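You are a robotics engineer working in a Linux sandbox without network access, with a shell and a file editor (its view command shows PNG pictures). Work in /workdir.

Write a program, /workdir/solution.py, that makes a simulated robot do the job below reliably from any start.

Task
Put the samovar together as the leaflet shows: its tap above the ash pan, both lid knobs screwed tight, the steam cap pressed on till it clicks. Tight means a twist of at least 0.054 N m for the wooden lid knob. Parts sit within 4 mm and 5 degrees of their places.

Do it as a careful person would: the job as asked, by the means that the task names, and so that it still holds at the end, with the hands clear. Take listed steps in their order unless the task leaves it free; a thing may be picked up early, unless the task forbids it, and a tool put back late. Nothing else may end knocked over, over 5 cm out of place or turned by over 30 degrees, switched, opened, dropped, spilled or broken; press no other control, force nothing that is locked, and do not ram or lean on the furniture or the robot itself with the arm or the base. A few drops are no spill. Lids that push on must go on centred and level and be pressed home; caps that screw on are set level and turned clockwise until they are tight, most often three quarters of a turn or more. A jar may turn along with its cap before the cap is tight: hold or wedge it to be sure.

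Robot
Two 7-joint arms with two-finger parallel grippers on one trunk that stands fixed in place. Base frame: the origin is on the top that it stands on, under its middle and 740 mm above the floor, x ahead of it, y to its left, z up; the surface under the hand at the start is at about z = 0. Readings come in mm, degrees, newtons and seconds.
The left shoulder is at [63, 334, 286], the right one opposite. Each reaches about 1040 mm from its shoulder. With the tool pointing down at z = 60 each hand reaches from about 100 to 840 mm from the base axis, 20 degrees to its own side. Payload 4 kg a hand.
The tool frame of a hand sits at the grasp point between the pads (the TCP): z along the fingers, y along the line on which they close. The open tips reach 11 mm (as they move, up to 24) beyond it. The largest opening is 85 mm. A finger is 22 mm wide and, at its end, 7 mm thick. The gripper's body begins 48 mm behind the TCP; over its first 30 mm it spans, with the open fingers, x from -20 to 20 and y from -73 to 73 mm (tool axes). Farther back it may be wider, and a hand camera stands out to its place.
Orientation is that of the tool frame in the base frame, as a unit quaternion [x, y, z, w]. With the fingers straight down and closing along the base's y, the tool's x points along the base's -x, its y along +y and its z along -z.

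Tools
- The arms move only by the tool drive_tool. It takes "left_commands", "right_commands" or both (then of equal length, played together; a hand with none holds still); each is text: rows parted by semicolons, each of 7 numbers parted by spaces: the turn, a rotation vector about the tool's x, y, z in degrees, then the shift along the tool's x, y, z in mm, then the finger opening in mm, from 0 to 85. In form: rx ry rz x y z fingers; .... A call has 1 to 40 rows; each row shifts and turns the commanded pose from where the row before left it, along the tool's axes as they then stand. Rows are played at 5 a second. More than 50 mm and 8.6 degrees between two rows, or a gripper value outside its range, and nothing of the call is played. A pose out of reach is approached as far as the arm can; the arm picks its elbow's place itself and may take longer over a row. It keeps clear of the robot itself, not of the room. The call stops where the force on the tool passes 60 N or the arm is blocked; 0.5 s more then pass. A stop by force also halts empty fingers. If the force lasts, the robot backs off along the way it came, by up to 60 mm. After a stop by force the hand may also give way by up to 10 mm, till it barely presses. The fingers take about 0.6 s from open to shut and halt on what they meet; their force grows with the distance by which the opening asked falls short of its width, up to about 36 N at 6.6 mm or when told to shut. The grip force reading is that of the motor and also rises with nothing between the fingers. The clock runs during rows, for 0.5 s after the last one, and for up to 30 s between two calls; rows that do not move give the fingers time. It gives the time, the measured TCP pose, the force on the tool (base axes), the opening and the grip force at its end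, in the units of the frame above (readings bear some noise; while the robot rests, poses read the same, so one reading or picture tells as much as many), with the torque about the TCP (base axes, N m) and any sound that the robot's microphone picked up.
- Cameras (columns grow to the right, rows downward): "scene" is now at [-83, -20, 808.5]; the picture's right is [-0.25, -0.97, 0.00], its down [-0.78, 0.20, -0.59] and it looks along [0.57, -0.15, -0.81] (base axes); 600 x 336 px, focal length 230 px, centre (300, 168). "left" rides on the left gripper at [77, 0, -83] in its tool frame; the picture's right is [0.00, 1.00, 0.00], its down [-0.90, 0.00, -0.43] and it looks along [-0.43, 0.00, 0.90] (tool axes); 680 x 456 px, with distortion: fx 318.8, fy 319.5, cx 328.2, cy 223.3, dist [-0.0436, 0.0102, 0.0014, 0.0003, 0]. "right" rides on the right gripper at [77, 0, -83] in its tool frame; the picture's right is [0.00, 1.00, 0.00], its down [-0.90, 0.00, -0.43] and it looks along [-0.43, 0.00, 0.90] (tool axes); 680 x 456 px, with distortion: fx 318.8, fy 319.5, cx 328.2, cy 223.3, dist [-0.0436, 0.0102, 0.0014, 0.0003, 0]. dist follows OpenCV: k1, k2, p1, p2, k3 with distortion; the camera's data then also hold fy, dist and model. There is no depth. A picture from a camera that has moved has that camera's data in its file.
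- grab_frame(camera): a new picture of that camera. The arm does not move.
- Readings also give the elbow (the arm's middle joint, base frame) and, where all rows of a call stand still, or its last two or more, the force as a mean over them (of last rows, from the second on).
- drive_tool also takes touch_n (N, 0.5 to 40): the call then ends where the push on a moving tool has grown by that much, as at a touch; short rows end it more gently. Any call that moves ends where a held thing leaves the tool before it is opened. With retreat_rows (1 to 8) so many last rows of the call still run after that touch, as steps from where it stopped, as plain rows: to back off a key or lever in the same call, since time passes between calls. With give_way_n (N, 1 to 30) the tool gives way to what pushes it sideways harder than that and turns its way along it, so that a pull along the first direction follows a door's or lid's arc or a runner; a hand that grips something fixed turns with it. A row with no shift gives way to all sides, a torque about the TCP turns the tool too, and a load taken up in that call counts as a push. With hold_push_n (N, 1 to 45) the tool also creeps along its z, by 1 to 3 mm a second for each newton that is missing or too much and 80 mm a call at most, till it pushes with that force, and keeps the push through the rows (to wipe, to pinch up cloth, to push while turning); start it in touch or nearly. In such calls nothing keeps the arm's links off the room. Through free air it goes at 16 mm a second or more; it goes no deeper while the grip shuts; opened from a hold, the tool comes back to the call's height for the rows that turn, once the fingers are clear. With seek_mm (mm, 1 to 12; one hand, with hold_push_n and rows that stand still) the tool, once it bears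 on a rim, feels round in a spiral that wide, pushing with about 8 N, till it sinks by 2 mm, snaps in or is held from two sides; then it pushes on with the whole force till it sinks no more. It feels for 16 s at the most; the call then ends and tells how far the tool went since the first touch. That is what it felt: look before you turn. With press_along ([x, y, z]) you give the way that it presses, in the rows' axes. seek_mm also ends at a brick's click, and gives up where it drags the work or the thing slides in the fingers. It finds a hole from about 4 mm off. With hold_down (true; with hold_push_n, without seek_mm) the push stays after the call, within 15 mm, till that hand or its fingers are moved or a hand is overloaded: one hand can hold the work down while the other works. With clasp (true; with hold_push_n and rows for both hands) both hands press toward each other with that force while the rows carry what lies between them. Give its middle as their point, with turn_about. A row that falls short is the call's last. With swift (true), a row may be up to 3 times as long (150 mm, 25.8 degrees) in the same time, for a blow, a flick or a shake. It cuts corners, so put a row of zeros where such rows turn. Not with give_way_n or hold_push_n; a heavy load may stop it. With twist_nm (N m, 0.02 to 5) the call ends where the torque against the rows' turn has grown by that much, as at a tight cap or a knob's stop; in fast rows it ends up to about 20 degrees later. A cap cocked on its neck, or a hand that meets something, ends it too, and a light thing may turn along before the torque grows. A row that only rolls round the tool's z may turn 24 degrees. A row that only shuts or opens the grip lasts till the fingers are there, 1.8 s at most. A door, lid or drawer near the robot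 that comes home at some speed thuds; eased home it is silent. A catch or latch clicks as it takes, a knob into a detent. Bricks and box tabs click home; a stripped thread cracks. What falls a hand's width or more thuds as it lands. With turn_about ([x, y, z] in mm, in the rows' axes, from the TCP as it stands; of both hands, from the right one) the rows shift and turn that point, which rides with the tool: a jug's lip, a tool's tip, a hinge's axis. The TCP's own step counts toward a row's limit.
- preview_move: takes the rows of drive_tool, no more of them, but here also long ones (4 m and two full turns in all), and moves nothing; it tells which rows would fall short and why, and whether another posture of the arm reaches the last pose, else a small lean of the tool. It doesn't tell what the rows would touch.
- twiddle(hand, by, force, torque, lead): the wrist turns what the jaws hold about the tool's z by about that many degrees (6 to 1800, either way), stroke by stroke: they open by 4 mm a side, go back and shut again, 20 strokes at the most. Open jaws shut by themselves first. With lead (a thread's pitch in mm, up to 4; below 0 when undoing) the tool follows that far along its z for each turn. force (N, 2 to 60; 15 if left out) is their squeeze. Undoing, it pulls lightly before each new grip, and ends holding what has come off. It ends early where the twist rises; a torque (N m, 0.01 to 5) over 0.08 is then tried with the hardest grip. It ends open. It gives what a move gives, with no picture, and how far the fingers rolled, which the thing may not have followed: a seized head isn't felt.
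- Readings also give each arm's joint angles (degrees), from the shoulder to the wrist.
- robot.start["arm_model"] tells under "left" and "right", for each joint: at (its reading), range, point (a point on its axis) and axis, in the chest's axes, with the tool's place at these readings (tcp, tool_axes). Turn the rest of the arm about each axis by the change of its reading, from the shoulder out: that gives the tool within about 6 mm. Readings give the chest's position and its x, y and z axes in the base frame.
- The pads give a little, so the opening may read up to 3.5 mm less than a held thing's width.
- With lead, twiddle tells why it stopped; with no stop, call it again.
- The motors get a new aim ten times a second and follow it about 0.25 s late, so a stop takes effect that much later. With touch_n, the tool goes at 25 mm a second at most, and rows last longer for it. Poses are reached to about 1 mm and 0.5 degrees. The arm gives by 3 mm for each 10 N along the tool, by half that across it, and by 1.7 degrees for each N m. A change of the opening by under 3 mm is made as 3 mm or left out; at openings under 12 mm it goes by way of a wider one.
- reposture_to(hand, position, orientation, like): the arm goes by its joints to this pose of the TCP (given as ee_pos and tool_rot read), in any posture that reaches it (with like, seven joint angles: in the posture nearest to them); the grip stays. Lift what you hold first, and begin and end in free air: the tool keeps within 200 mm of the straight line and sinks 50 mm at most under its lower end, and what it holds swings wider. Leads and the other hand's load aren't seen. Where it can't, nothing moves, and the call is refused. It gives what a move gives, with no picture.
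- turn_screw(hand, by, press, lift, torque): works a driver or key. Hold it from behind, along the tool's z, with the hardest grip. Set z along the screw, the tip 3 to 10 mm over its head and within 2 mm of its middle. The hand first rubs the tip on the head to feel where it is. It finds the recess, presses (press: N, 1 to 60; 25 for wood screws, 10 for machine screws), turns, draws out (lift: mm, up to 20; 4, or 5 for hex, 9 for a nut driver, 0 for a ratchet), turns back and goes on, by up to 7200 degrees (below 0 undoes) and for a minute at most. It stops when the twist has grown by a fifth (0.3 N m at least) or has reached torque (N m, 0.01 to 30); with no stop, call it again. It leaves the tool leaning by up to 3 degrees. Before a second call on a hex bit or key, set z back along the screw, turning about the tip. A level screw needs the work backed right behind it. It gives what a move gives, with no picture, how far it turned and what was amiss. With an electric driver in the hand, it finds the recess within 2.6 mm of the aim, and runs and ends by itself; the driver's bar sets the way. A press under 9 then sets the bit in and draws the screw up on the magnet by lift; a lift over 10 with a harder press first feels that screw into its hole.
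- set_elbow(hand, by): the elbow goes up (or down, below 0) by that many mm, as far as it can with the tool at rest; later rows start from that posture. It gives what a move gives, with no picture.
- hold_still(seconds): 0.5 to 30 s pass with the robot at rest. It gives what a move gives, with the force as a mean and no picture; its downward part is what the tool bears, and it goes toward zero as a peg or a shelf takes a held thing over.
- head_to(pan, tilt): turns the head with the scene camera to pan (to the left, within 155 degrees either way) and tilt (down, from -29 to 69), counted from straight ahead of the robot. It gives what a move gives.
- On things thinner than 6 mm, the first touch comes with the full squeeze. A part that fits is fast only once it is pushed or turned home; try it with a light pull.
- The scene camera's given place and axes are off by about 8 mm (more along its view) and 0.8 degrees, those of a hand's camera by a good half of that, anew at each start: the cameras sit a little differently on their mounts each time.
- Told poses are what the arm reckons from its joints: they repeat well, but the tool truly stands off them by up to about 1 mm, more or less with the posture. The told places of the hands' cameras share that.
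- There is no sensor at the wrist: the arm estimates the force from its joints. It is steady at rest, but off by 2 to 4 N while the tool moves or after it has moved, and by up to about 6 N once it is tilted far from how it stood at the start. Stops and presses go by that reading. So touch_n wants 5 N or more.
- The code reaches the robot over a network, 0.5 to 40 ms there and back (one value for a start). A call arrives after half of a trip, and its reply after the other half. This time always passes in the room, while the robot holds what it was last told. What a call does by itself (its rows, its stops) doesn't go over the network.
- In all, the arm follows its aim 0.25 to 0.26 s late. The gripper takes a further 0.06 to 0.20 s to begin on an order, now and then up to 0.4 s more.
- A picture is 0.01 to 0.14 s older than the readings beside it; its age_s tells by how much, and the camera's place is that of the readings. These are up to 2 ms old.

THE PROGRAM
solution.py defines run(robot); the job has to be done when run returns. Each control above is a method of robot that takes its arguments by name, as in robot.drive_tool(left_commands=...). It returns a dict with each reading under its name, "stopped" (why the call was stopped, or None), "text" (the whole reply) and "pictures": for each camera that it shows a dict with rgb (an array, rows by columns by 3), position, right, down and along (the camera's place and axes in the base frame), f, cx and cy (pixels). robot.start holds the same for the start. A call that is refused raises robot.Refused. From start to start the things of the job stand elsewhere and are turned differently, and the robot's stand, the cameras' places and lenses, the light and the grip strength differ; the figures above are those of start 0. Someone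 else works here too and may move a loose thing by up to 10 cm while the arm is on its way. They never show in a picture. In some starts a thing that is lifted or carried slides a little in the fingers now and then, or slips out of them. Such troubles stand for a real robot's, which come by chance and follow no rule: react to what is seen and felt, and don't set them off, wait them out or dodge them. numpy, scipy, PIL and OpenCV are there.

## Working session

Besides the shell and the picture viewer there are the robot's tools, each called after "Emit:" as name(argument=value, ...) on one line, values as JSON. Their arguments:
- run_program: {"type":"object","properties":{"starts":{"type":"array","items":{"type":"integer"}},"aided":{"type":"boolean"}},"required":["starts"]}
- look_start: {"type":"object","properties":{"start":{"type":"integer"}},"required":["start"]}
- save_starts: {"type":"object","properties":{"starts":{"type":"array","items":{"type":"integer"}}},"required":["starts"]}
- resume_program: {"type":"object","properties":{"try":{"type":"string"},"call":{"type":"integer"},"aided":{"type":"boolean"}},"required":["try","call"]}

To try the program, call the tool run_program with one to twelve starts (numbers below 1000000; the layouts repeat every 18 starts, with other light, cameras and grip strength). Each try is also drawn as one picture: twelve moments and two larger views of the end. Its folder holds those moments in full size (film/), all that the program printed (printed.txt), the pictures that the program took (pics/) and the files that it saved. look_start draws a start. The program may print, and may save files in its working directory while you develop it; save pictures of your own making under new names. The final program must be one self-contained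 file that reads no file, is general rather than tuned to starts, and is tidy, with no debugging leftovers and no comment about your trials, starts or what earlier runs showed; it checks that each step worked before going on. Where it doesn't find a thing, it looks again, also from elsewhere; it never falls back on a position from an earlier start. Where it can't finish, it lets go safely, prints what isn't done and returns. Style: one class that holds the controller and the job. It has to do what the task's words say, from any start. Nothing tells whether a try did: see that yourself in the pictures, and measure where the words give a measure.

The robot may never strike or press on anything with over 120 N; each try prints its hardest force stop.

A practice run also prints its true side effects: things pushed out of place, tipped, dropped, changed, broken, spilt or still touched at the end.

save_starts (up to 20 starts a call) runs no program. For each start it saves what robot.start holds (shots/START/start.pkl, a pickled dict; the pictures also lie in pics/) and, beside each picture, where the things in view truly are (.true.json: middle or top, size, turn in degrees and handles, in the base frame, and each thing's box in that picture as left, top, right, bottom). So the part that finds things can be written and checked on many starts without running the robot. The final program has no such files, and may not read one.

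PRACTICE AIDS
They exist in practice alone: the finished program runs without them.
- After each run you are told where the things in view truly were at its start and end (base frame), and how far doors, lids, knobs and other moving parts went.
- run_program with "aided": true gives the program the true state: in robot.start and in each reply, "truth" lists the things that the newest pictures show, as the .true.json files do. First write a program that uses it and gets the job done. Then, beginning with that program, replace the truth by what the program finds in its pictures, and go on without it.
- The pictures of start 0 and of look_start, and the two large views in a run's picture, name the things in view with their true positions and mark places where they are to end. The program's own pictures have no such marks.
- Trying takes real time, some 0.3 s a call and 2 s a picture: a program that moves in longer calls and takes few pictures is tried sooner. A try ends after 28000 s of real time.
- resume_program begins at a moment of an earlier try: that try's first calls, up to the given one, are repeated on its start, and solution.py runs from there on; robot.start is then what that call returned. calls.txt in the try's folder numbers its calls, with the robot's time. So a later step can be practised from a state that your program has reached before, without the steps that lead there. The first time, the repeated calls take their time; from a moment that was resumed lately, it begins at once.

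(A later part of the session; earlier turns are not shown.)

```bash
cd /workdir; sed -n 400,790p src/f_job.py
```

```text
        wrist_range = 120 if step.kind == 'knob' and goal[2, 3] > 100 else 180
        for grip, hand in product(sorted(step.grips, key=lambda grip: grip.cost), HANDS):
            basic = grip.cost + 4 * (self.tool(hand)[1, 3] * np.sign(SHOULDER[hand][1]) > 500)
            if basic + 8.5 >= best.cost or not self.mounts[hand].known:
                continue
            picks = []
            for turn in step.alike:
                pose = turned_by(start, turn) @ grip.pose
                cost, wrist = self.option(hand, pose, grip.opening, obstacles, UP * hover_height(step, grip), floors[0])
                repeats = sum(np.abs((pose - tried) / [0.1, 0.1, 0.1, 8]).max() < 1 for tried in part.tried)
                picks.append((turn, cost + 3 * repeats, wrist))
            drops = [(spin, *self.option(hand, turned_by(goal, spin) @ grip.pose, grip.release, obstacles, lead,
                                         floors[1]))
                     for spin in step.spins if min(pick[1] for pick in picks) < np.inf]
            for (turn, taking, first), (spin, placing, second) in product(picks, drops):
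                rolling = abs(first - self.state[hand + '_joint angles'][6]) + abs(second - first) + abs(second) / 2
                cost = basic + taking + placing + rolling / 150
                if cost < best.cost and abs(second) < wrist_range:
                    best = Record(cost=cost, step=step, hand=hand, grip=grip, turn=turn, spin=spin)
        return best if best.cost < np.inf else None

    def way_of(self, step):
        return self.goal_of(step)[:3, :3] @ step.way

    def lead_of(self, step):
        """From a part's seat to where it hovers clear of the samovar."""
        if step.way[2] == 0:
            return UP * 30 - self.way_of(step) * (step.depth + 5)
        return UP * (self.stack_top() + 22 - self.goal_of(step)[2, 3])

    # ------------------------------------------------------------ taking

    def take(self, plan):
        """Go over the part, make sure of its place, and grip it."""
        part, step, hand, grip = self.parts[plan.step.name], plan.step, plan.hand, plan.grip
        part.pose, above = turned_by(part.pose, plan.turn), hover_height(step, grip)
        self.make_way_for(hand)
        self.opening[hand] = grip.opening
        part.tried.append(part.pose @ grip.pose)
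        self.travel(hand, raised(part.pose @ grip.pose, above))
        found = self.measure(part, [self.look(hand)], ON_ITS_LEVEL, 12)
        if not found.sure:
            part.decoys.append(middle_of(part))
            self.lose(part, 'it is not where it was')
        change, part.pose = inverse(part.pose) @ found.pose, found.pose
        if np.linalg.norm(change[:3, 3]) > 6 or abs(yaw_of(change)) > 15:
            raise Setback('it stands a little differently than was thought')
        self.glide(hand, raised(part.pose @ grip.pose, above - 15), 6)
        if self.glide(hand, part.pose @ grip.pose, 5, touch_n=8):
            raise Setback('the fingers met something')
        width = self.jaws(hand, 0)
        view = self.look(hand)
        found = fit([track(part.body, part.pose, [1, 2, 0.2, 1, 0.3, 3], view.tool)], [view], self.scenery(part), FINE)
        if abs(width - grip.width) > 2.5 or found.score < 0.2:
            self.jaws(hand, grip.opening)
            raise Setback('the grip is not as it should be')
        in_hand = inverse(view.tool) @ found.pose
        self.held = Record(part=part, step=step, hand=hand, grip=grip, width=width, seen=True,
                           pose=grip.bias @ in_hand, shown=in_hand)
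        shown = self.follow_load(view, (-3, 3), 0)
        self.held.shown, self.held.score = inverse(view.tool) @ shown.pose, shown.score
        if carry(found.pose, part.body.rough)[:, 2].min() < BOARD + 6:
            part.home = found.pose

    def feel_load(self):
        held = self.held
        if held and self.state[held.hand + '_width'] < min(held.width - 2, held.width / 2):
            self.let_go()
            self.lose(held.part, 'it slipped out of the fingers')

    def follow_load(self, view, slides, swing):
        """Fit the load to a view where it was and where it may have slid or swung to, and keep the likelier fit."""
        held, others = self.held, self.scenery()
        body, before, pinch = held.part.body, view.tool @ held.shown, view.tool @ held.grip.pinch
        spans = dict(z=(np.ptp(slides) / 2, 1), pitch=(swing, 1.5))
        start = likeliest([view], body, moved(before, pinch[:3, 2] * np.mean(slides)), spans, others, pinch)
        stayed, slid = (fit([track(body, pose, SLIDING, pinch)], [view], others, FINE) for pose in (before, start))
        return slid if (slid.score - stayed.score - 0.03) * min(slid.seen, stayed.seen) > 2 else stayed

    def see_load(self, view):
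        """Keep up with a part that has slid or swung in the fingers."""
        self.feel_load()
        held = self.held
        found = self.follow_load(view, (-8, held.step.slack), 27)
        shown = inverse(view.tool) @ found.pose
        change = shown @ inverse(held.shown)
        at_pinch = inverse(held.grip.pinch) @ change @ held.grip.pinch
        if found.score > 0.72 * held.score and (np.linalg.norm(at_pinch[:3, 3]) > 1.5 or tilt_of(at_pinch) > 2.2):
            held.pose, held.shown = change @ held.pose, shown
        held.part.pose, held.seen = view.tool @ held.pose, found.score > 0.5 * held.score
        return found

    def lift(self):
        """Raise the load, drawing it out of its recess first if it is in one."""
        hand, step = self.held.hand, self.held.step
        way, left = self.way_of(step), distance(self.tool(hand) @ self.held.pose, self.goal_of(step))
        if way[2] == 0 and left < step.depth:
            self.glide(hand, moved(self.aim[hand], -way * (step.depth + 5 - left)), 4)
        self.glide(hand, raised(self.aim[hand], hover_height(step, self.held.grip)), 8)
        self.feel_load()

    # ------------------------------------------------------------ placing

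    def seat_of(self, step, spin):
        """The part's pose when it has been set on its base."""
        return raised(turned_by(self.goal_of(step), spin), step.proud)

    def bring(self, step, spin):
        """Carry the load to just before its seat, making sure of its base from two sides on the way."""
        held, hand, base = self.held, self.held.hand, self.parts[step.base]
        over_seat = moved(turned_by(self.goal_of(step), spin), self.lead_of(step))
        hover = over_seat @ inverse(held.pose)
        across = unit(hover[:3, 1] * [1, 1, 0])
        off_centre = held.pose[1, 3] if abs(held.pose[1, 3]) > 30 else (self.tool(hand) - hover)[:3, 3] @ across
        across *= np.copysign(55 + 0.55 * np.ptp(held.part.body.rough[:, 0]), off_centre)
        aside = self.first_free(hand, (moved(hover, across * share + UP * more)
                                       for share in (1, 0.7, -1, -0.7) for more in (0, 40, 80)), 15)
        self.travel(hand, hover if aside is None else aside)
        views = [self.look(hand)]
        if self.glide(hand, over_seat @ inverse(held.pose), 20):
            raise Setback('the load met something')
        views.append(self.look(hand))
        found = self.measure(base, views, ON_ITS_LEVEL, 6)
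        if not found.sure:
            self.lose(self.foot, 'the samovar has been moved')
        base.pose = upright((*found.pose[:2, 3], base.pose[2, 3]), yaw_of(found.pose))
        if tilt_of(held.part.pose) > 15 or not held.seen:
            raise Setback('it has turned in the fingers')
        back = UP * (step.way[2] == 0) - self.way_of(step) * (step.depth + 5 - step.proud)
        front = moved(self.seat_of(step, spin), back) @ inverse(held.pose)
        if self.aim[hand][2, 3] > front[2, 3] + 30:
            self.glide(hand, raised(front, 20), 10)
        if self.glide(hand, front, 5, touch_n=8):
            raise Setback('the load met something')

    def insert(self, seat, way, depth, push=5):
        """Feel the load into its place; where it stands on a rim, try again where the rim pushed it."""
        held, hand, level = self.held, self.held.hand, way[2] == 0
        sides = np.array([np.cross(way, UP), UP / 2] if level else np.eye(3)[:2])
        lag = ((self.aim[hand] - self.tool(hand)) @ held.pose)[:3, 3]
        lag -= way * (lag @ way)
        pecks, pushed = list(PECKS), np.zeros(2)
        while pecks:
            self.look(hand)
            end = moved(seat, pecks.pop(0) @ sides + lag + 0.9 * UP * level) @ inverse(held.pose)
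            self.glide(hand, moved(end, -way * (depth + 2.5)), 4)
            self.glide(hand, moved(end, way * (2 if level else 3 + 0.3 * push)), 2 if level else 1.5, touch_n=push)
            pushed += sides @ (((self.tool(hand) - self.aim[hand]) @ held.pose)[:3, 3] + lag)
            self.look(hand)
            short = (seat - held.part.pose)[:3, 3] @ way
            if short < -3.5:
                raise Setback('nothing bears it')
            if short < min(depth / 2, 3.3) and tilt_of(inverse(seat) @ held.part.pose) < 5:
                return
            self.glide(hand, moved(self.aim[hand], -way * (depth + 5 - short)), 4)
            pecks.sort(key=lambda offset: round(np.linalg.norm(offset - 1.5 * pushed), 1))
        raise Setback('it does not go in')

    def let_go(self):
        held, self.held = self.held, None
        held.part.pose = self.tool(held.hand) @ held.pose
        self.jaws(held.hand, held.grip.release)

    def withdraw(self, hand):
        """Draw the open fingers off along their length, then rise clear of the things around."""
        self.glide(hand, self.aim[hand] @ frame(-30 * UP), 8)
        near = [carry(part.pose, part.body.rough)[:, 2].max() for part in self.known()
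                if np.linalg.norm((part.pose - self.aim[hand])[:2, 3]) < 110]
        self.glide(hand, raised(self.aim[hand], max(max(near, default=0) + 55 - self.aim[hand][2, 3], 15)), 15)

    def set_down(self, spot):
        """Put the load on a free spot; just so, unless it has swung too far in the fingers for that."""
        held, hand, pose = self.held, self.held.hand, spot
        height = hover_height(held.step, held.grip)
        if self.first_free(hand, [raised(pose, height) @ inverse(held.pose)], 5) is None:
            pose = spot @ held.grip.pose @ held.pose
            pose = raised(pose, floor_under(held.part.kind, spot) - carry(pose, held.part.body.rough)[:, 2].min())
        self.travel(hand, raised(pose, height) @ inverse(held.pose))
        self.look(hand)
        if not self.glide(hand, raised(pose, 9) @ inverse(held.pose), 4, touch_n=8):
            self.glide(hand, raised(pose, -5) @ inverse(held.pose), 1.5, touch_n=5)
        self.feel_load()
        self.let_go()
        held.part.pose = spot
        self.withdraw(hand)

    # ------------------------------------------------------------ fastening

    def screw_tight(self, hand):
        """Turn the knob between the fingers clockwise, a stroke at a time, until it resists twice running."""
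        middle, stops = self.aim[hand], 0
        for count in range(32):
            if self.glide(hand, turned_by(raised(middle, -0.2 * min(count, 16)), -STROKE / 2)):
                raise Setback('the fingers met something')
            self.state = self.robot.twiddle(hand=hand, by=STROKE, force=15, torque=KNOB_TORQUE, lead=1.0)
            self.aim[hand] = self.tool(hand)
            stops = stops + 1 if self.state['stopped'] else 0
            if stops == 2:
                self.glide(hand, raised(middle, -3))
                return
        raise Setback('it does not get tight')

    def press_home(self, hand, part):
        """Press the cap with the shut finger tips, ever harder, until it snaps on."""
        tips = part.pose[:3, 3] + UP * (np.ptp(part.body.rows[:, 2]) + finger_reach(0))
        pose = pointing_down(tips, heading_of(self.aim[hand]))
        self.glide(hand, self.aim[hand] @ frame(-25 * UP), 8)
        self.jaws(hand, 0)
        self.glide(hand, raised(pose, 9), 4)
        for force in (16, 28, 40, 40):
            self.glide(hand, raised(pose, 2), 4)
            self.glide(hand, raised(pose, -19), 1, touch_n=force)
            if self.snapped:
                return
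        raise Setback('it does not click')

    # ------------------------------------------------------------ the job

    def misfit(self, step, pose):
        """How far a part stands off its seat, as a share of what is allowed."""
        off = inverse(self.goal_of(step)) @ pose
        twist = 0 if step.alike is ALL_ROUND else wrap(yaw_of(off), 360 / len(step.alike))
        return max(np.linalg.norm(off[:3, 3] / ((7, 7, 2.5) if step.proud else 4)), tilt_of(off) / 5, abs(twist) / 5)

    def inspect(self, step, hand, views):
        """Find a part on or about its seat, from two more sides."""
        part, side = self.parts[step.name], heading_of(self.aim[hand]) - 180
        part.pose = upright((*part.pose[:2, 3], self.goal_of(step)[2, 3]), yaw_of(part.pose))
        views = views + self.look_from(hand, part, (side - 80, side + 80), -15)
        spans = dict(x=(12, 1.5), y=(12, 1.5), z=(9, 1.5))
        part.pose = likeliest(views, part.body, part.pose, spans, self.scenery(part))
        return self.measure(part, views, SEATED * [1, 1, 3, 3, 3, 1], 1.5)

    def confirm(self, step, hand):
        """Check that the part sits as it should, looking from more sides where that is in doubt."""
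        part, goal = self.parts[step.name], self.goal_of(step)
        part.pose, views = upright(goal[:3, 3], yaw_of(part.pose)), [self.look(hand)]
        found = self.measure(part, views, SEATED, 1.5)
        if not found.sure or self.misfit(step, found.pose) > 0.6:
            found = self.inspect(step, hand, views)
        part.pose = found.pose
        if not found.sure:
            self.lose(part, 'it is not on its seat')
        if self.misfit(step, found.pose) > ALLOWED:
            raise Setback('it does not sit right')

    def free_spots(self, part):
        """Places on the boards that larger parts have left."""
        spots = [upright(other.home[:3, 3], yaw_of(part.pose) * (tilt_of(part.pose) < 45)) for other in self.stack()
                 if other.home is not None and np.ptp(other.body.rough[:, 0]) > 60]
        obstacles = self.obstacles(part)
        return [spot for spot in spots if obstacles.query(carry(spot, part.body.rough))[0].min() > 20]

    def move_to(self, spot, plan):
        self.take(plan)
        self.lift()
        self.set_down(turned_by(spot, plan.spin))

    def pass_on(self, step):
        """Move a part to a free spot from which one hand can bring it to its seat."""
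        part, goal = self.parts[step.name], self.goal_of(step)
        for spot in self.free_spots(part):
            plan = self.plan(step, spot, goal, self.lead_of(step)) and self.plan(step, part.pose, spot, 55 * UP)
            if plan:
                self.move_to(spot, plan)
                return self.plan(step, part.pose, goal, self.lead_of(step))
        return None

    def stand_up(self, step):
        """Stand a fallen part on a free spot; if no grip allows that, first lay it there so that one does."""
        part = self.parts[step.name]
        rest, spots, lead = rest_at(part.kind, part.pose), self.free_spots(part), 55 * UP
        for spot in spots:
            plan = self.plan(salvage(step, rest, ALL_ROUND), part.pose, raised(spot, 4), lead)
            if plan:
                return self.move_to(spot, plan)
        for then, spot in product([rest] if rest.tilt <= 100 else [FALLEN[part.kind][0], rest], spots):
            inward = bearing(spot[:2, 3], SHOULDER[self.nearest_hand(spot[:2, 3])])
            for turn in (0, 60, -60, 120, -120):
                lying = upright(spot[:3, 3], inward + turn) @ resting(part.kind, then)
                plan = self.plan(salvage(step, rest, (0,)), part.pose, raised(lying, 2), lead)
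                if plan and (then.tilt > 100 or self.plan(salvage(step, then, ALL_ROUND), lying, raised(spot, 4), lead)):
                    self.move_to(lying, plan)
                    self.examine(part)
                    return self.locate(step)
        raise DeadEnd('the %s has fallen where no hand can take it' % step.name)

    def assemble(self, step):
        """Bring a part to its seat, or go on from there if it is on it already, and fasten it."""
        part, goal = self.parts[step.name], self.goal_of(step)
        plan = self.plan(step, part.pose, goal, self.lead_of(step)) or self.pass_on(step)
        if plan is None:
            raise DeadEnd('no hand can bring the %s to its place' % step.name)
        hand = plan.hand
        if step.proud and distance(part.pose, goal) < step.proud + 2:
            grip = turned_by(upright(part.pose[:3, 3], yaw_of(goal)), plan.spin) @ plan.grip.pose
            self.make_way_for(hand)
            self.opening[hand] = plan.grip.release
            self.travel(hand, raised(grip, 60))
            self.glide(hand, grip, 5, touch_n=8)
        else:
            self.take(plan)
            self.lift()
            self.bring(step, plan.spin)
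            self.snapped = False
            self.insert(self.seat_of(step, plan.spin), self.way_of(step), step.depth - step.proud, step.push)
            self.let_go()
        if step.kind == 'knob':
            self.screw_tight(hand)
        elif step.kind == 'steam cap':
            self.press_home(hand, part)
        self.withdraw(hand)
        self.confirm(step, hand)

    def recover(self):
        """After a setback: put a load back and get clear."""
        self.feel_load()
        if self.held:
            self.lift()
            self.set_down(self.held.part.home)
        for hand in HANDS:
            if self.room_at(hand, self.state[hand + '_joint angles'], self.obstacles()) < 35:
                self.withdraw(hand)

    def locate(self, step):
        """Find the foot, its front and the step's part, as far as they are not known."""
        if self.foot.lost:
            self.find_foot_again()
        if not self.front_known:
            self.find_front()
        part, goal = self.parts[step.name], self.goal_of(step)
        if part.lost and part.pose is not None and np.linalg.norm((part.pose - goal)[:2, 3]) < 30 + step.depth:
            hand = self.nearest_hand(goal[:2, 3])
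            self.make_way_for(hand)
            found = self.inspect(step, hand, [])
            part.pose, part.lost = found.pose, not found.sure
        if part.lost:
            self.find_again(part)

    def persist(self, step):
        """Try a step until it is done."""
        part = self.parts[step.name]
        for attempt in range(ATTEMPTS):
            try:
                if attempt:
                    self.recover()
                self.locate(step)
                for _ in range(3):
                    if rest_at(part.kind, part.pose) != STANDS:
                        self.stand_up(step)
                if step.proud or self.misfit(step, part.pose) > ALLOWED:
                    self.assemble(step)
            except (Setback, self.robot.Refused) as setback:
                print('Setback with the %s: %s.' % (step.name, setback))
            else:
                part.pose, part.seated = upright((*part.pose[:2, 3], self.goal_of(step)[2, 3]), yaw_of(part.pose)), True
                return
        self.recover()
        raise DeadEnd('the %s would not go on' % step.name)

    def finish(self):
        """Leave nothing in the hands and take them out of the way."""
        if self.held:
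            hand = self.held.hand
            self.glide(hand, raised(self.aim[hand], -(self.tool(hand) @ self.held.pose)[2, 3] - 5), 5, touch_n=6)
            self.let_go()
            self.withdraw(hand)
        for hand in HANDS:
            self.park(hand)

    def run(self):
        for stage in (self.build, self.finish):
            try:
                stage()
            except (DeadEnd, Setback, self.robot.Refused) as reason:
                print('Stopped: %s.' % reason)
        missing = [part.name for part in self.parts.values() if not part.seated]
        print('Not put on: %s.' % ', '.join(missing) if missing else 'The samovar is assembled.')

    def build(self):
        self.survey()
        for step in STEPS:
            self.persist(step)


def run(robot):
    SamovarAssembler(robot).run()
```

```bash
cd /workdir; cat src/b_models.py src/c_vision.py
```

```text
# ---------------------------------------------------------------- the kit
# Each part stands on z = 0 of its own frame; in the finished samovar all frames are turned alike,
# with the tap and the ash pan's front towards -y and the teapot's spout towards -x.

BOARD = 8.0


def foot_shapes():
    ball = [(0, 0), (5, 0), (9, 5), (9, 10), (6, 14), (0, 14)]
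    return [block((-61, 61), (-61, 61), (14, 20)), block((-42, 42), (-42, 42), (44, 48)),
            block((-30.5, 30.5), (30, 42), (20, 44), crease=0),
            lathe([(30, 48), (41, 48), (41, 80), (41.8, 81), (41.8, 82.3), (40.5, 83.6), (38.7, 83.6), (37.4, 82.3),
                   (37.4, 62), (30, 62)]),
            *[block((side * 30.5, side * 42), (-42, 42), (20, 44)) for side in (-1, 1)],
            *[lathe(ball, (x, y, 0), crease=0) for x in (-51, 51) for y in (-51, 51)]]


def pan_shapes():
    handle = [(0, 0), (4, 0), (4, 6.5), (7.9, 10.4), (7.9, 18.3), (4, 21.4), (0, 21.4)]
    return [block((-29.2, 29.2), (-22.7, 46), (0, 22), crease=0.1), block((-34.6, 34.6), (-25.4, -22.7), (0, 25.4)),
            lathe(handle, (0, -25.4, 13), (0, -1, 0), crease=0)]


def grate_shapes():
    slot = [(12.1, -1.9), (30, -1.9), (30, 1.9), (12.1, 1.9)]
    return [lathe([(0, 0), (36.3, 0), (36.3, 4.6), (3.8, 4.6), (3.8, 11), (7, 14), (7, 25.7), (6, 26.7), (0, 26.7)]),
            *[marking(slot, upright((0, 0, 4.6), yaw)) for yaw in range(0, 360, 36)]]


def boiler_shapes():
    shapes = [lathe([(43, 0), (46, 0), (46, 16), (54, 25), (61.5, 40), (64.4, 60), (65, 80), (64, 100), (60.5, 125),
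                     (57.5, 125), (61, 100), (62, 70), (58, 42), (46.5, 17), (24.5, 17), (24.5, 29.5), (22, 29.5),
                     (22, 12), (43, 12)]),
              lathe([(0, 24.5), (9.8, 24.5), (9.8, 50), (6.8, 50), (6.8, 28), (0, 28)], (0, -95, 0)),
              *rod((0, -57, 38.4, 4.9), (0, -86, 38.4, 4.9)),
              *rod((0, -104, 36.7, 4), (0, -113.5, 34.8, 4), (0, -116.5, 29.5, 4), (0, -116.5, 12, 3.1))]
    for side in (-1, 1):
        grip = [(0, -15), (5, -15), (6, -9), (6, 9), (5, 15), (0, 15)]
        shapes.append(lathe(grip, (side * 88.7, 0, 105.3), (0, 1, 0), crease=0))
        for y in (-20.4, 20.4):
            shapes += rod((side * 60, y, 99, 2.1), (side * 84, y, 105.3, 2.1), (side * 88.7, 0.8 * y, 105.3, 2.1))
    return shapes


def plug_shapes():
    key = [(4.8, 28), (13.9, 38), (10, 47.7), (0, 54), (-10, 47.7), (-13.9, 38), (-4.8, 28)]
    return [lathe([(0, 0), (5.9, 0), (5.9, 21.3), (8.4, 21.3), (8.4, 24), (4.1, 24), (4.1, 28), (0, 28)]),
            prism(key, -2.6, 2.6, frame(turn=(90, 0, 0)))]


def lid_shapes():
    return [lathe([(54, 0), (56.5, 0), (56.5, 6), (61.3, 6), (61.3, 9.1), (57, 12.5), (24.8, 12.5), (24.8, 18.6),
                   (21.7, 18.6), (21.7, 9), (54, 9)]),
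            lathe([(0, 12), (4.7, 12), (4.7, 19), (0, 19)], (0, 44, 0)),
            *[lathe([(0, 12), (2.6, 12), (2.6, 21), (0, 21)], (x, 0, 0)) for x in (-47, 47)]]


def teapot_shapes():
    return [lathe([(0, 0), (32, 0), (32, 7), (38, 15), (42.5, 25), (44.3, 35), (43.5, 45), (40.2, 51), (36.2, 56),
                   (28, 62.5), (26.5, 65.6), (24.3, 65.6), (24.3, 62), (39, 45), (39, 22), (27, 5), (0, 5)],
                  crease=0.15),
            *rod((36, 0, 52, 4), (61, 0, 54.4, 4), (69, 0, 47.2, 4), (68.7, 0, 32.5, 4), (62.8, 0, 25.3, 4),
                 (40, 0, 21.2, 4)),
            *rod((-41, 0, 26, 7.5), (-56.5, 0, 29.9, 6), (-60.4, 0, 40, 5.2), (-63.5, 0, 51.2, 4.4),
                 (-72.8, 0, 60.2, 3.8))]


def turned(*profile, crease=0.3):
    return lambda: [lathe(profile, crease=crease)]


SHAPES = {
    'foot': foot_shapes, 'ash pan': pan_shapes, 'grate': grate_shapes, 'boiler': boiler_shapes, 'tap plug': plug_shapes,
    'lid': lid_shapes, 'teapot': teapot_shapes,
    'flue pipe': turned((18.4, 0), (20.9, 0), (20.9, 13), (26, 13), (26, 17), (20.9, 17), (20.9, 149.8),
                        (18.4, 149.8)),
    'steam cap': turned((0, 0), (7.9, 0), (7.9, 13.2), (3.3, 17.3), (0, 17.3), crease=0),
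    'knob': turned((0, 0), (7.2, 0), (10.4, 10), (10.4, 21.5), (6.8, 25.6), (0, 25.6), crease=0),
    'crown': turned((22, 0), (24.6, 0), (24.6, 14.4), (38.3, 31), (38.3, 40.7), (35.7, 40.7), (35.7, 33.7),
                    (27, 33.7), (18.5, 14), (22, 14)),
    'strainer': turned((0, 0), (18.5, 0), (21, 3.7), (22.8, 31.7), (26.9, 31.7), (26.9, 40.6), (20.8, 40.6),
                       (18, 3), (0, 3)),
    'teapot lid': turned((0, 0), (18.5, 0), (18.5, 6.3), (26, 6.3), (26, 7.6), (18.8, 12.4), (4.5, 16.5), (4.5, 18.5),
                         (6.7, 21), (6.7, 26.8), (3.8, 29.5), (0, 29.5), crease=0),
}

# How a part comes to rest when it falls over: its spin about its axis and the tilt of that axis,
# with the place along the axis at which it can then be pinched and its width there.
Rest = namedtuple('Rest', 'spin tilt pinch width')
STANDS = Rest(0, 0, 0, 0)
FALLEN = {'tap plug': [Rest(0, 78, 42, 5.2), Rest(90, 100, 19.5, 16.8)], 'flue pipe': [Rest(0, 92, 110, 41.8)],
          'steam cap': [Rest(0, tilt, 9.5, 15.8) for tilt in (90, 141)],
          'knob': [Rest(0, tilt, 16, 20.8) for tilt in (90, 57, 124)],
          'strainer': [Rest(0, 78, 36.2, 53.8), Rest(0, 180, 15, 44.5)]}


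def finger_reach(opening):
    """How far the finger tips stand beyond the TCP."""
    return 24 - 57.2 + np.sqrt(57.2 ** 2 - (opening / 2 - 6) ** 2)


def finger_tips(opening):
    """The outer corners of the fingers' ends, in the tool frame."""
    return list(product((-11, 11), (-opening / 2 - 7, opening / 2 + 7), [finger_reach(opening)]))


def hand_shapes(opening):
    """The gripper with its camera, in the tool frame."""
    side_on = frame(turn=np.ones(3) * 120 / np.sqrt(3))
    tip, pad = finger_reach(opening), opening / 2
    knuckle = (62 + 0.07 * opening, -68 - 0.28 * opening)

    def link(a, b, half_width):
        a, b = np.array(a), np.array(b)
        along = 7 * unit(b - a)
        across = along[::-1] * [-1, 1]
        corners = [a - along - across, b + along - across, b + along + across, a - along + across]
        return prism(corners, -half_width, half_width, side_on)

    shapes = [prism([(-43, -80), (43, -80), (22, -48), (-22, -48)], -20, 20, side_on),
              lathe([(0, -160), (43, -160), (43, -90), (25, -80), (0, -80)]),
              block((-56, -35), (-22, 22), (-128, -80)), block((40, 84), (-15, 15), (-128, -104)),
              prism([(-45, -30), (45, -30), (45, -3), (-45, -3)], -18, 18,
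                    frame((77, 0, -83), (0, -25.5, 0)) @ side_on)]
    for side in (-1, 1):
        shapes += [block((-11, 11), (side * pad, side * (pad + 7)), (tip - 38, tip)),
                   block((-8.5, 8.5), (side * (pad + 7), side * (pad + 13.5)), (tip - 45, tip - 6)),
                   link((side * (pad + 9), tip - 46), (side * (pad + 26), tip - 52), 13.5),
                   link((side * 13, -84), (side * (pad + 9), tip - 47), 19),
                   link((side * (pad + 26), tip - 52), (side * knuckle[0], knuckle[1]), 13.5)]
    return shapes


@lru_cache(maxsize=None)
def body_of(kind):
    return solid(SHAPES[kind]())


@lru_cache(maxsize=None)
def marks_of(kind):
    """What tells a round part's yaw: all of it but its turned main shape."""
    return solid(SHAPES[kind]()[1:])


@lru_cache(maxsize=None)
def resting(kind, rest):
    """The pose in which a part stands, or lies tipped towards +x, on z = 0 at the origin."""
    if rest == STANDS:
        return np.eye(4)
    pose = turned_by(frame(turn=(0, rest.tilt, 0)), rest.spin)
    points = carry(pose, body_of(kind).rows[:, :3])
    low, high = points.min(0), points.max(0)
    return moved(pose, -np.r_[(low + high)[:2] / 2, low[2]])


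def rests_of(kind):
    return [STANDS, *FALLEN.get(kind, [])]


def rest_at(kind, pose):
    """The way of resting that a pose is nearest to."""
    return max(rests_of(kind), key=lambda rest: resting(kind, rest)[2, :3] @ pose[2, :3])


def floor_under(kind, pose):
    """The level of the table or board on which a part rests, or over which it is."""
    return min(carry(pose, body_of(kind).rows[:, :3])[:, 2].min(), BOARD)


@lru_cache(maxsize=6)
def hand_body(opening):
    return solid(hand_shapes(opening))


# ---------------------------------------------------------------- pictures

# How freely a pose is fitted, in mm along and degrees about x, y and z.
MOUNT_LEEWAY = np.array([4, 4, 5, 0.6, 0.6, 0.6])
STANDING = np.array([5, 5, 1, 0, 0, 5])
ON_ITS_LEVEL = np.array([5, 5, 0.3, 0, 0, 5])
ASKEW = np.array([4, 4, 3, 8, 8, 5])
SEATED = np.array([3, 3, 1, 1.5, 1.5, 4])
SLIDING = np.array([0.5, 0.3, 2, 1, 3, 0.7])
FINE = (2, 1.5, 1, 1, 0.8)
FIXED_POINT = 128


def make_view(picture, mount=np.eye(4)):
    """A picture with its lens, its camera's pose and its smoothed colours."""
    told = np.eye(4)
    u, _, vt = np.linalg.svd(np.array([picture['right'], picture['down'], picture['along']]).T)
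    told[:3, :3], told[:3, 3] = u @ vt, picture['position']
    rgb = np.ascontiguousarray(picture['rgb'])
    lab = cv2.cvtColor(cv2.GaussianBlur(rgb.astype(np.float32) / 255, (0, 0), 0.8), cv2.COLOR_RGB2Lab)
    lab = (lab * np.float32([1.0, 1.5, 1.5]) * FIXED_POINT).astype(np.int16)
    return Record(rgb=rgb, lab=lab, told=told, pose=told @ mount, screens=[], free=None,
                  focal=np.array([picture['f'], picture.get('fy', picture['f'])]),
                  centre=np.array([picture['cx'], picture['cy']]), size=np.array(rgb.shape[1::-1]),
                  dist=np.array(picture.get('dist', np.zeros(5)), float))


def project(view, points):
    local = (points - view.pose[:3, 3]) @ view.pose[:3, :3]
    depth = np.maximum(local[..., 2], 1e-3)
    x, y = np.clip(local[..., 0] / depth, -2, 2), np.clip(local[..., 1] / depth, -2, 2)
    k1, k2, p1, p2, _ = view.dist
    r2 = x * x + y * y
    grow = 1 + r2 * (k1 + k2 * r2)
    bent = [x * grow + 2 * p1 * x * y + p2 * (r2 + 2 * x * x), y * grow + 2 * p2 * x * y + p1 * (r2 + 2 * y * y)]
    return np.stack(bent, -1) * view.focal + view.centre


def in_picture(view, pixels, margin=4):
    return ((pixels > margin) & (pixels < view.size - 1 - margin)).all(-1)


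def sample(image, pixels):
    grid = pixels.astype(np.float32).reshape(len(pixels), -1, 2)
    values = cv2.remap(image, grid, None, cv2.INTER_LINEAR, borderMode=cv2.BORDER_REPLICATE)
    return values.reshape(pixels.shape[:-1] + image.shape[2:]) / np.float32(FIXED_POINT)


def shown_edges(view, body, pose, others=()):
    """Indices and weights of the body's edge samples that the view shows, about 3 pixels apart."""
    rows, eye = body.rows, view.pose[:3, 3]
    sight = carry(inverse(pose), eye) - rows[:, :3]
    first, second = (sight * rows[:, 6:9]).sum(1) > 0, (sight * rows[:, 9:12]).sum(1) > 0
    weight = np.where(first != second, 1.0, rows[:, 12] * first) * ~body.seam
    index = np.flatnonzero(weight)
    pixels = project(view, carry(pose, rows[index, :3]))
    index = index[in_picture(view, pixels)]
    clear = carry(pose, rows[index, :3] + 1.3 * unit(rows[index, 6:9] + rows[index, 9:12]))
    for other, place in [*view.screens, (body, pose), *others]:
        if len(index):
            keep = ~blocked(other, place, clear, eye)
            index, clear = index[keep], clear[keep]
    index = index[np.argsort(-weight[index], kind='stable')]
    cells = (project(view, carry(pose, rows[index, :3])) // 2.5).astype(int) @ [1, 1000]
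    index = index[np.unique(cells, return_index=True)[1]]
    return index, weight[index]


def edge_pixels(view, rows, pose):
    """Edge samples as points in the room, as pixels, and as normals in the picture."""
    turn = np.swapaxes(pose[..., :3, :3], -1, -2)
    points = rows[:, :3] @ turn + pose[..., None, :3, 3]
    pixels = project(view, points)
    tangent = unit(project(view, points + 0.1 * rows[:, 3:6] @ turn) - pixels)
    return points, pixels, tangent[..., ::-1] * [1, -1]


def edge_strength(view, pixels, normals):
    """How strongly the picture changes across, rather than along, the given edges."""
    across, along = (np.linalg.norm(sample(view.lab, pixels + way) - sample(view.lab, pixels - way), axis=-1) / 2
                     for way in (normals, normals[..., ::-1] * [1, -1]))
    return np.maximum(across - along, 0)


def match_edges(view, pixels, normals, scale):
    """For each edge sample, the offset along its normal to the likeliest edge in the picture, and its worth."""
    offsets = np.arange(-np.ceil(2.5 * scale + 1), np.ceil(2.5 * scale + 1) + 0.1, 0.5)
    strength = edge_strength(view, pixels[:, None] + offsets[:, None] * normals[:, None], normals[:, None])
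    left, middle, right = strength[:, :-2], strength[:, 1:-1], strength[:, 2:]
    worth = middle ** 2 / (middle ** 2 + 9) * ((middle >= left) & (middle > right))
    best = (worth * middle ** 0.3 * np.exp(-0.5 * (offsets[1:-1] / (1.3 * scale)) ** 2)).argmax(1)
    at = np.arange(len(best)), best
    fine = 0.25 * (left[at] - right[at]) / np.minimum(left[at] - 2 * middle[at] + right[at], -1e-6)
    return offsets[1:-1][best] + np.clip(fine, -0.25, 0.25), worth[at]


def sweep_edges(view, pixels, normals, weight, reach):
    """Like match_edges, but for the one shift of all samples together that puts most of them on edges."""
    line = np.linspace(-reach, reach, 25)
    shifts, stride = np.stack(np.meshgrid(line, line), -1).reshape(-1, 2), len(pixels) // 120 + 1
    strength = edge_strength(view, pixels[::stride] + shifts[:, None], normals[::stride])
    scores = strength / (strength + 5) @ weight[::stride] / weight[::stride].sum()
    return normals @ shifts[scores.argmax()], np.full(len(pixels), scores.max() - np.median(scores))


def pixel_slopes(view, points, normals):
    """How far each point's pixel moves along its normal for a millimetre along each base axis."""
    pixels = project(view, points)
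    return np.stack([((project(view, points + step) - pixels) * normals).sum(1) for step in np.eye(3) * 0.1], 1) * 10


def track(body, pose, leeway, pivot=None):
    """A body whose pose may be fitted; the leeway is in mm and degrees along and about the pivot's axes."""
    return Record(body=body, first=pose, pose=pose, leeway=np.maximum(leeway, 1e-3), change=np.zeros(6),
                  pivot=frame(pose[:3, 3]) if pivot is None else pivot, score=0.0, seen=0.0)


def fit(tracks, views, others=(), scales=(4, 3, 2, 1.5, 1, 1, 0.8), mount=None):
    """Move the tracks, and the camera's mount if one is given, until their edges lie on those in the views."""
    count = 6 * len(tracks) + 6
    stiffness = np.concatenate([t.leeway for t in tracks] + [MOUNT_LEEWAY if mount else np.full(6, 1e-3)]) ** -2.0
    shown = {}
    for turn, scale in enumerate(scales):
        change = np.concatenate([t.change for t in tracks] + [mount.change if mount else np.zeros(6)])
        normal, pull = np.diag(stiffness), -stiffness * change
        for number, thing in enumerate(tracks):
            slots = np.r_[6 * number:6 * number + 6, count - 6:count]
            around = [*others, *[(t.body, t.pose) for t in tracks if t is not thing]]
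            found = thing.seen = 0.0
            for place, view in enumerate(views):
                if turn % 3 == 0:
                    shown[number, place] = shown_edges(view, thing.body, thing.pose, around)
                index, weight = shown[number, place]
                if len(index) < 8:
                    continue
                points, pixels, normals = edge_pixels(view, thing.body.rows[index], thing.pose)
                if scale > 3:
                    offsets, worth = sweep_edges(view, pixels, normals, weight, scale)
                else:
                    offsets, worth = match_edges(view, pixels, normals, scale)
                slopes = pixel_slopes(view, points, normals)
                rates = np.c_[rates_about(thing.pivot, points, slopes), -rates_about(view.pose, points, slopes)]
                found += (weight * worth * np.exp(-0.5 * (offsets / 1.2) ** 2)).sum()
                thing.seen += weight.sum()
                doubt = 1 + (offsets / scale) ** 2 if scale <= 3 else 1 + 4 * np.mean(offsets ** 2) / scale ** 2
                weight = weight * worth / (doubt ** 2 * min(scale, 1.5) ** 2 * (2 + weight.sum() / 100))
                normal[np.ix_(slots, slots)] += rates.T @ (rates * weight[:, None])
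                pull[slots] += rates.T @ (weight * offsets)
            thing.score = found / max(thing.seen, 8)
        change = (change + np.linalg.solve(normal, pull)).reshape(-1, 6)
        for thing, own in zip(tracks, change):
            thing.change = own
            thing.pose = thing.pivot @ frame(own[:3], own[3:]) @ inverse(thing.pivot) @ thing.first
        if mount:
            mount.change = change[-1]
            for view in views:
                view.pose = view.told @ frame(mount.change[:3], mount.change[3:])
    return tracks[0]


def rates_about(pivot, points, slopes):
    """How far the pixels move for a shift along, and a turn about, each of the pivot's axes."""
    turning = np.radians(np.cross(points - pivot[:3, 3], slopes))
    return np.c_[slopes @ pivot[:3, :3], turning @ pivot[:3, :3]]


def likeliest(views, body, pose, spans, others=(), pivot=None):
    """The pose that puts most of the body's edges on edges in the views; spans give (reach, step) for each freedom."""
    lines = [step * np.arange(-(reach // step), reach // step + 1) for reach, step in
             (spans.get(freedom, (0, 1)) for freedom in ('x', 'y', 'z', 'roll', 'pitch', 'yaw'))]
    changes = np.stack(np.meshgrid(*lines), -1).reshape(-1, 6)
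    moves, pivot = np.tile(np.eye(4), (len(changes), 1, 1)), frame(pose[:3, 3]) if pivot is None else pivot
    moves[:, :3, 3], moves[:, :3, :3] = changes[:, :3], Rotation.from_rotvec(changes[:, 3:], degrees=True).as_matrix()
    poses, total = pivot @ moves @ inverse(pivot) @ pose, -1e-6 * np.abs(changes).sum(1)
    for view in views:
        index, weight = shown_edges(view, body, pose, others)
        if len(index) >= 8:
            stride = len(index) // 150 + 1
            strength = edge_strength(view, *edge_pixels(view, body.rows[index[::stride]], poses)[1:])
            total += strength ** 2 / (strength ** 2 + 9) @ weight[::stride] * stride
    return poses[total.argmax()]


def facing(views, kind, pose):
    """The pose turned so that a round part's marks lie where the views show them."""
    if kind not in ('grate', 'boiler', 'lid', 'teapot'):
        return pose
    return likeliest(views, marks_of(kind), pose, dict(yaw=(180, 1.5)), pivot=pose)


def recess_contrast(view, foot):
    """How much darker the middle of the foot's front wall looks than its ends; None if the view does not show it."""
    patches = carry(foot, np.stack(np.meshgrid([-1.5, 0, 1.5], [-42], [35, 37.5, 40]), -1).reshape(-1, 3)
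                    + np.array([-36, -20, 0, 20, 36])[:, None, None] * [1, 0, 0])
    eye, pixels = view.pose[:3, 3], project(view, patches)
    if (unit(patches[2, 4] - eye) @ foot[:3, 1] < 0.35 or not in_picture(view, pixels).all()
            or any(blocked(*screen, patches[:, 4], eye).any() for screen in view.screens)):
        return None
    light = np.log(sample(view.lab, pixels)[..., 0].mean(1) + 5)
    return min(light[0] - light[1:3].mean(), light[4] - light[2:4].mean())
```

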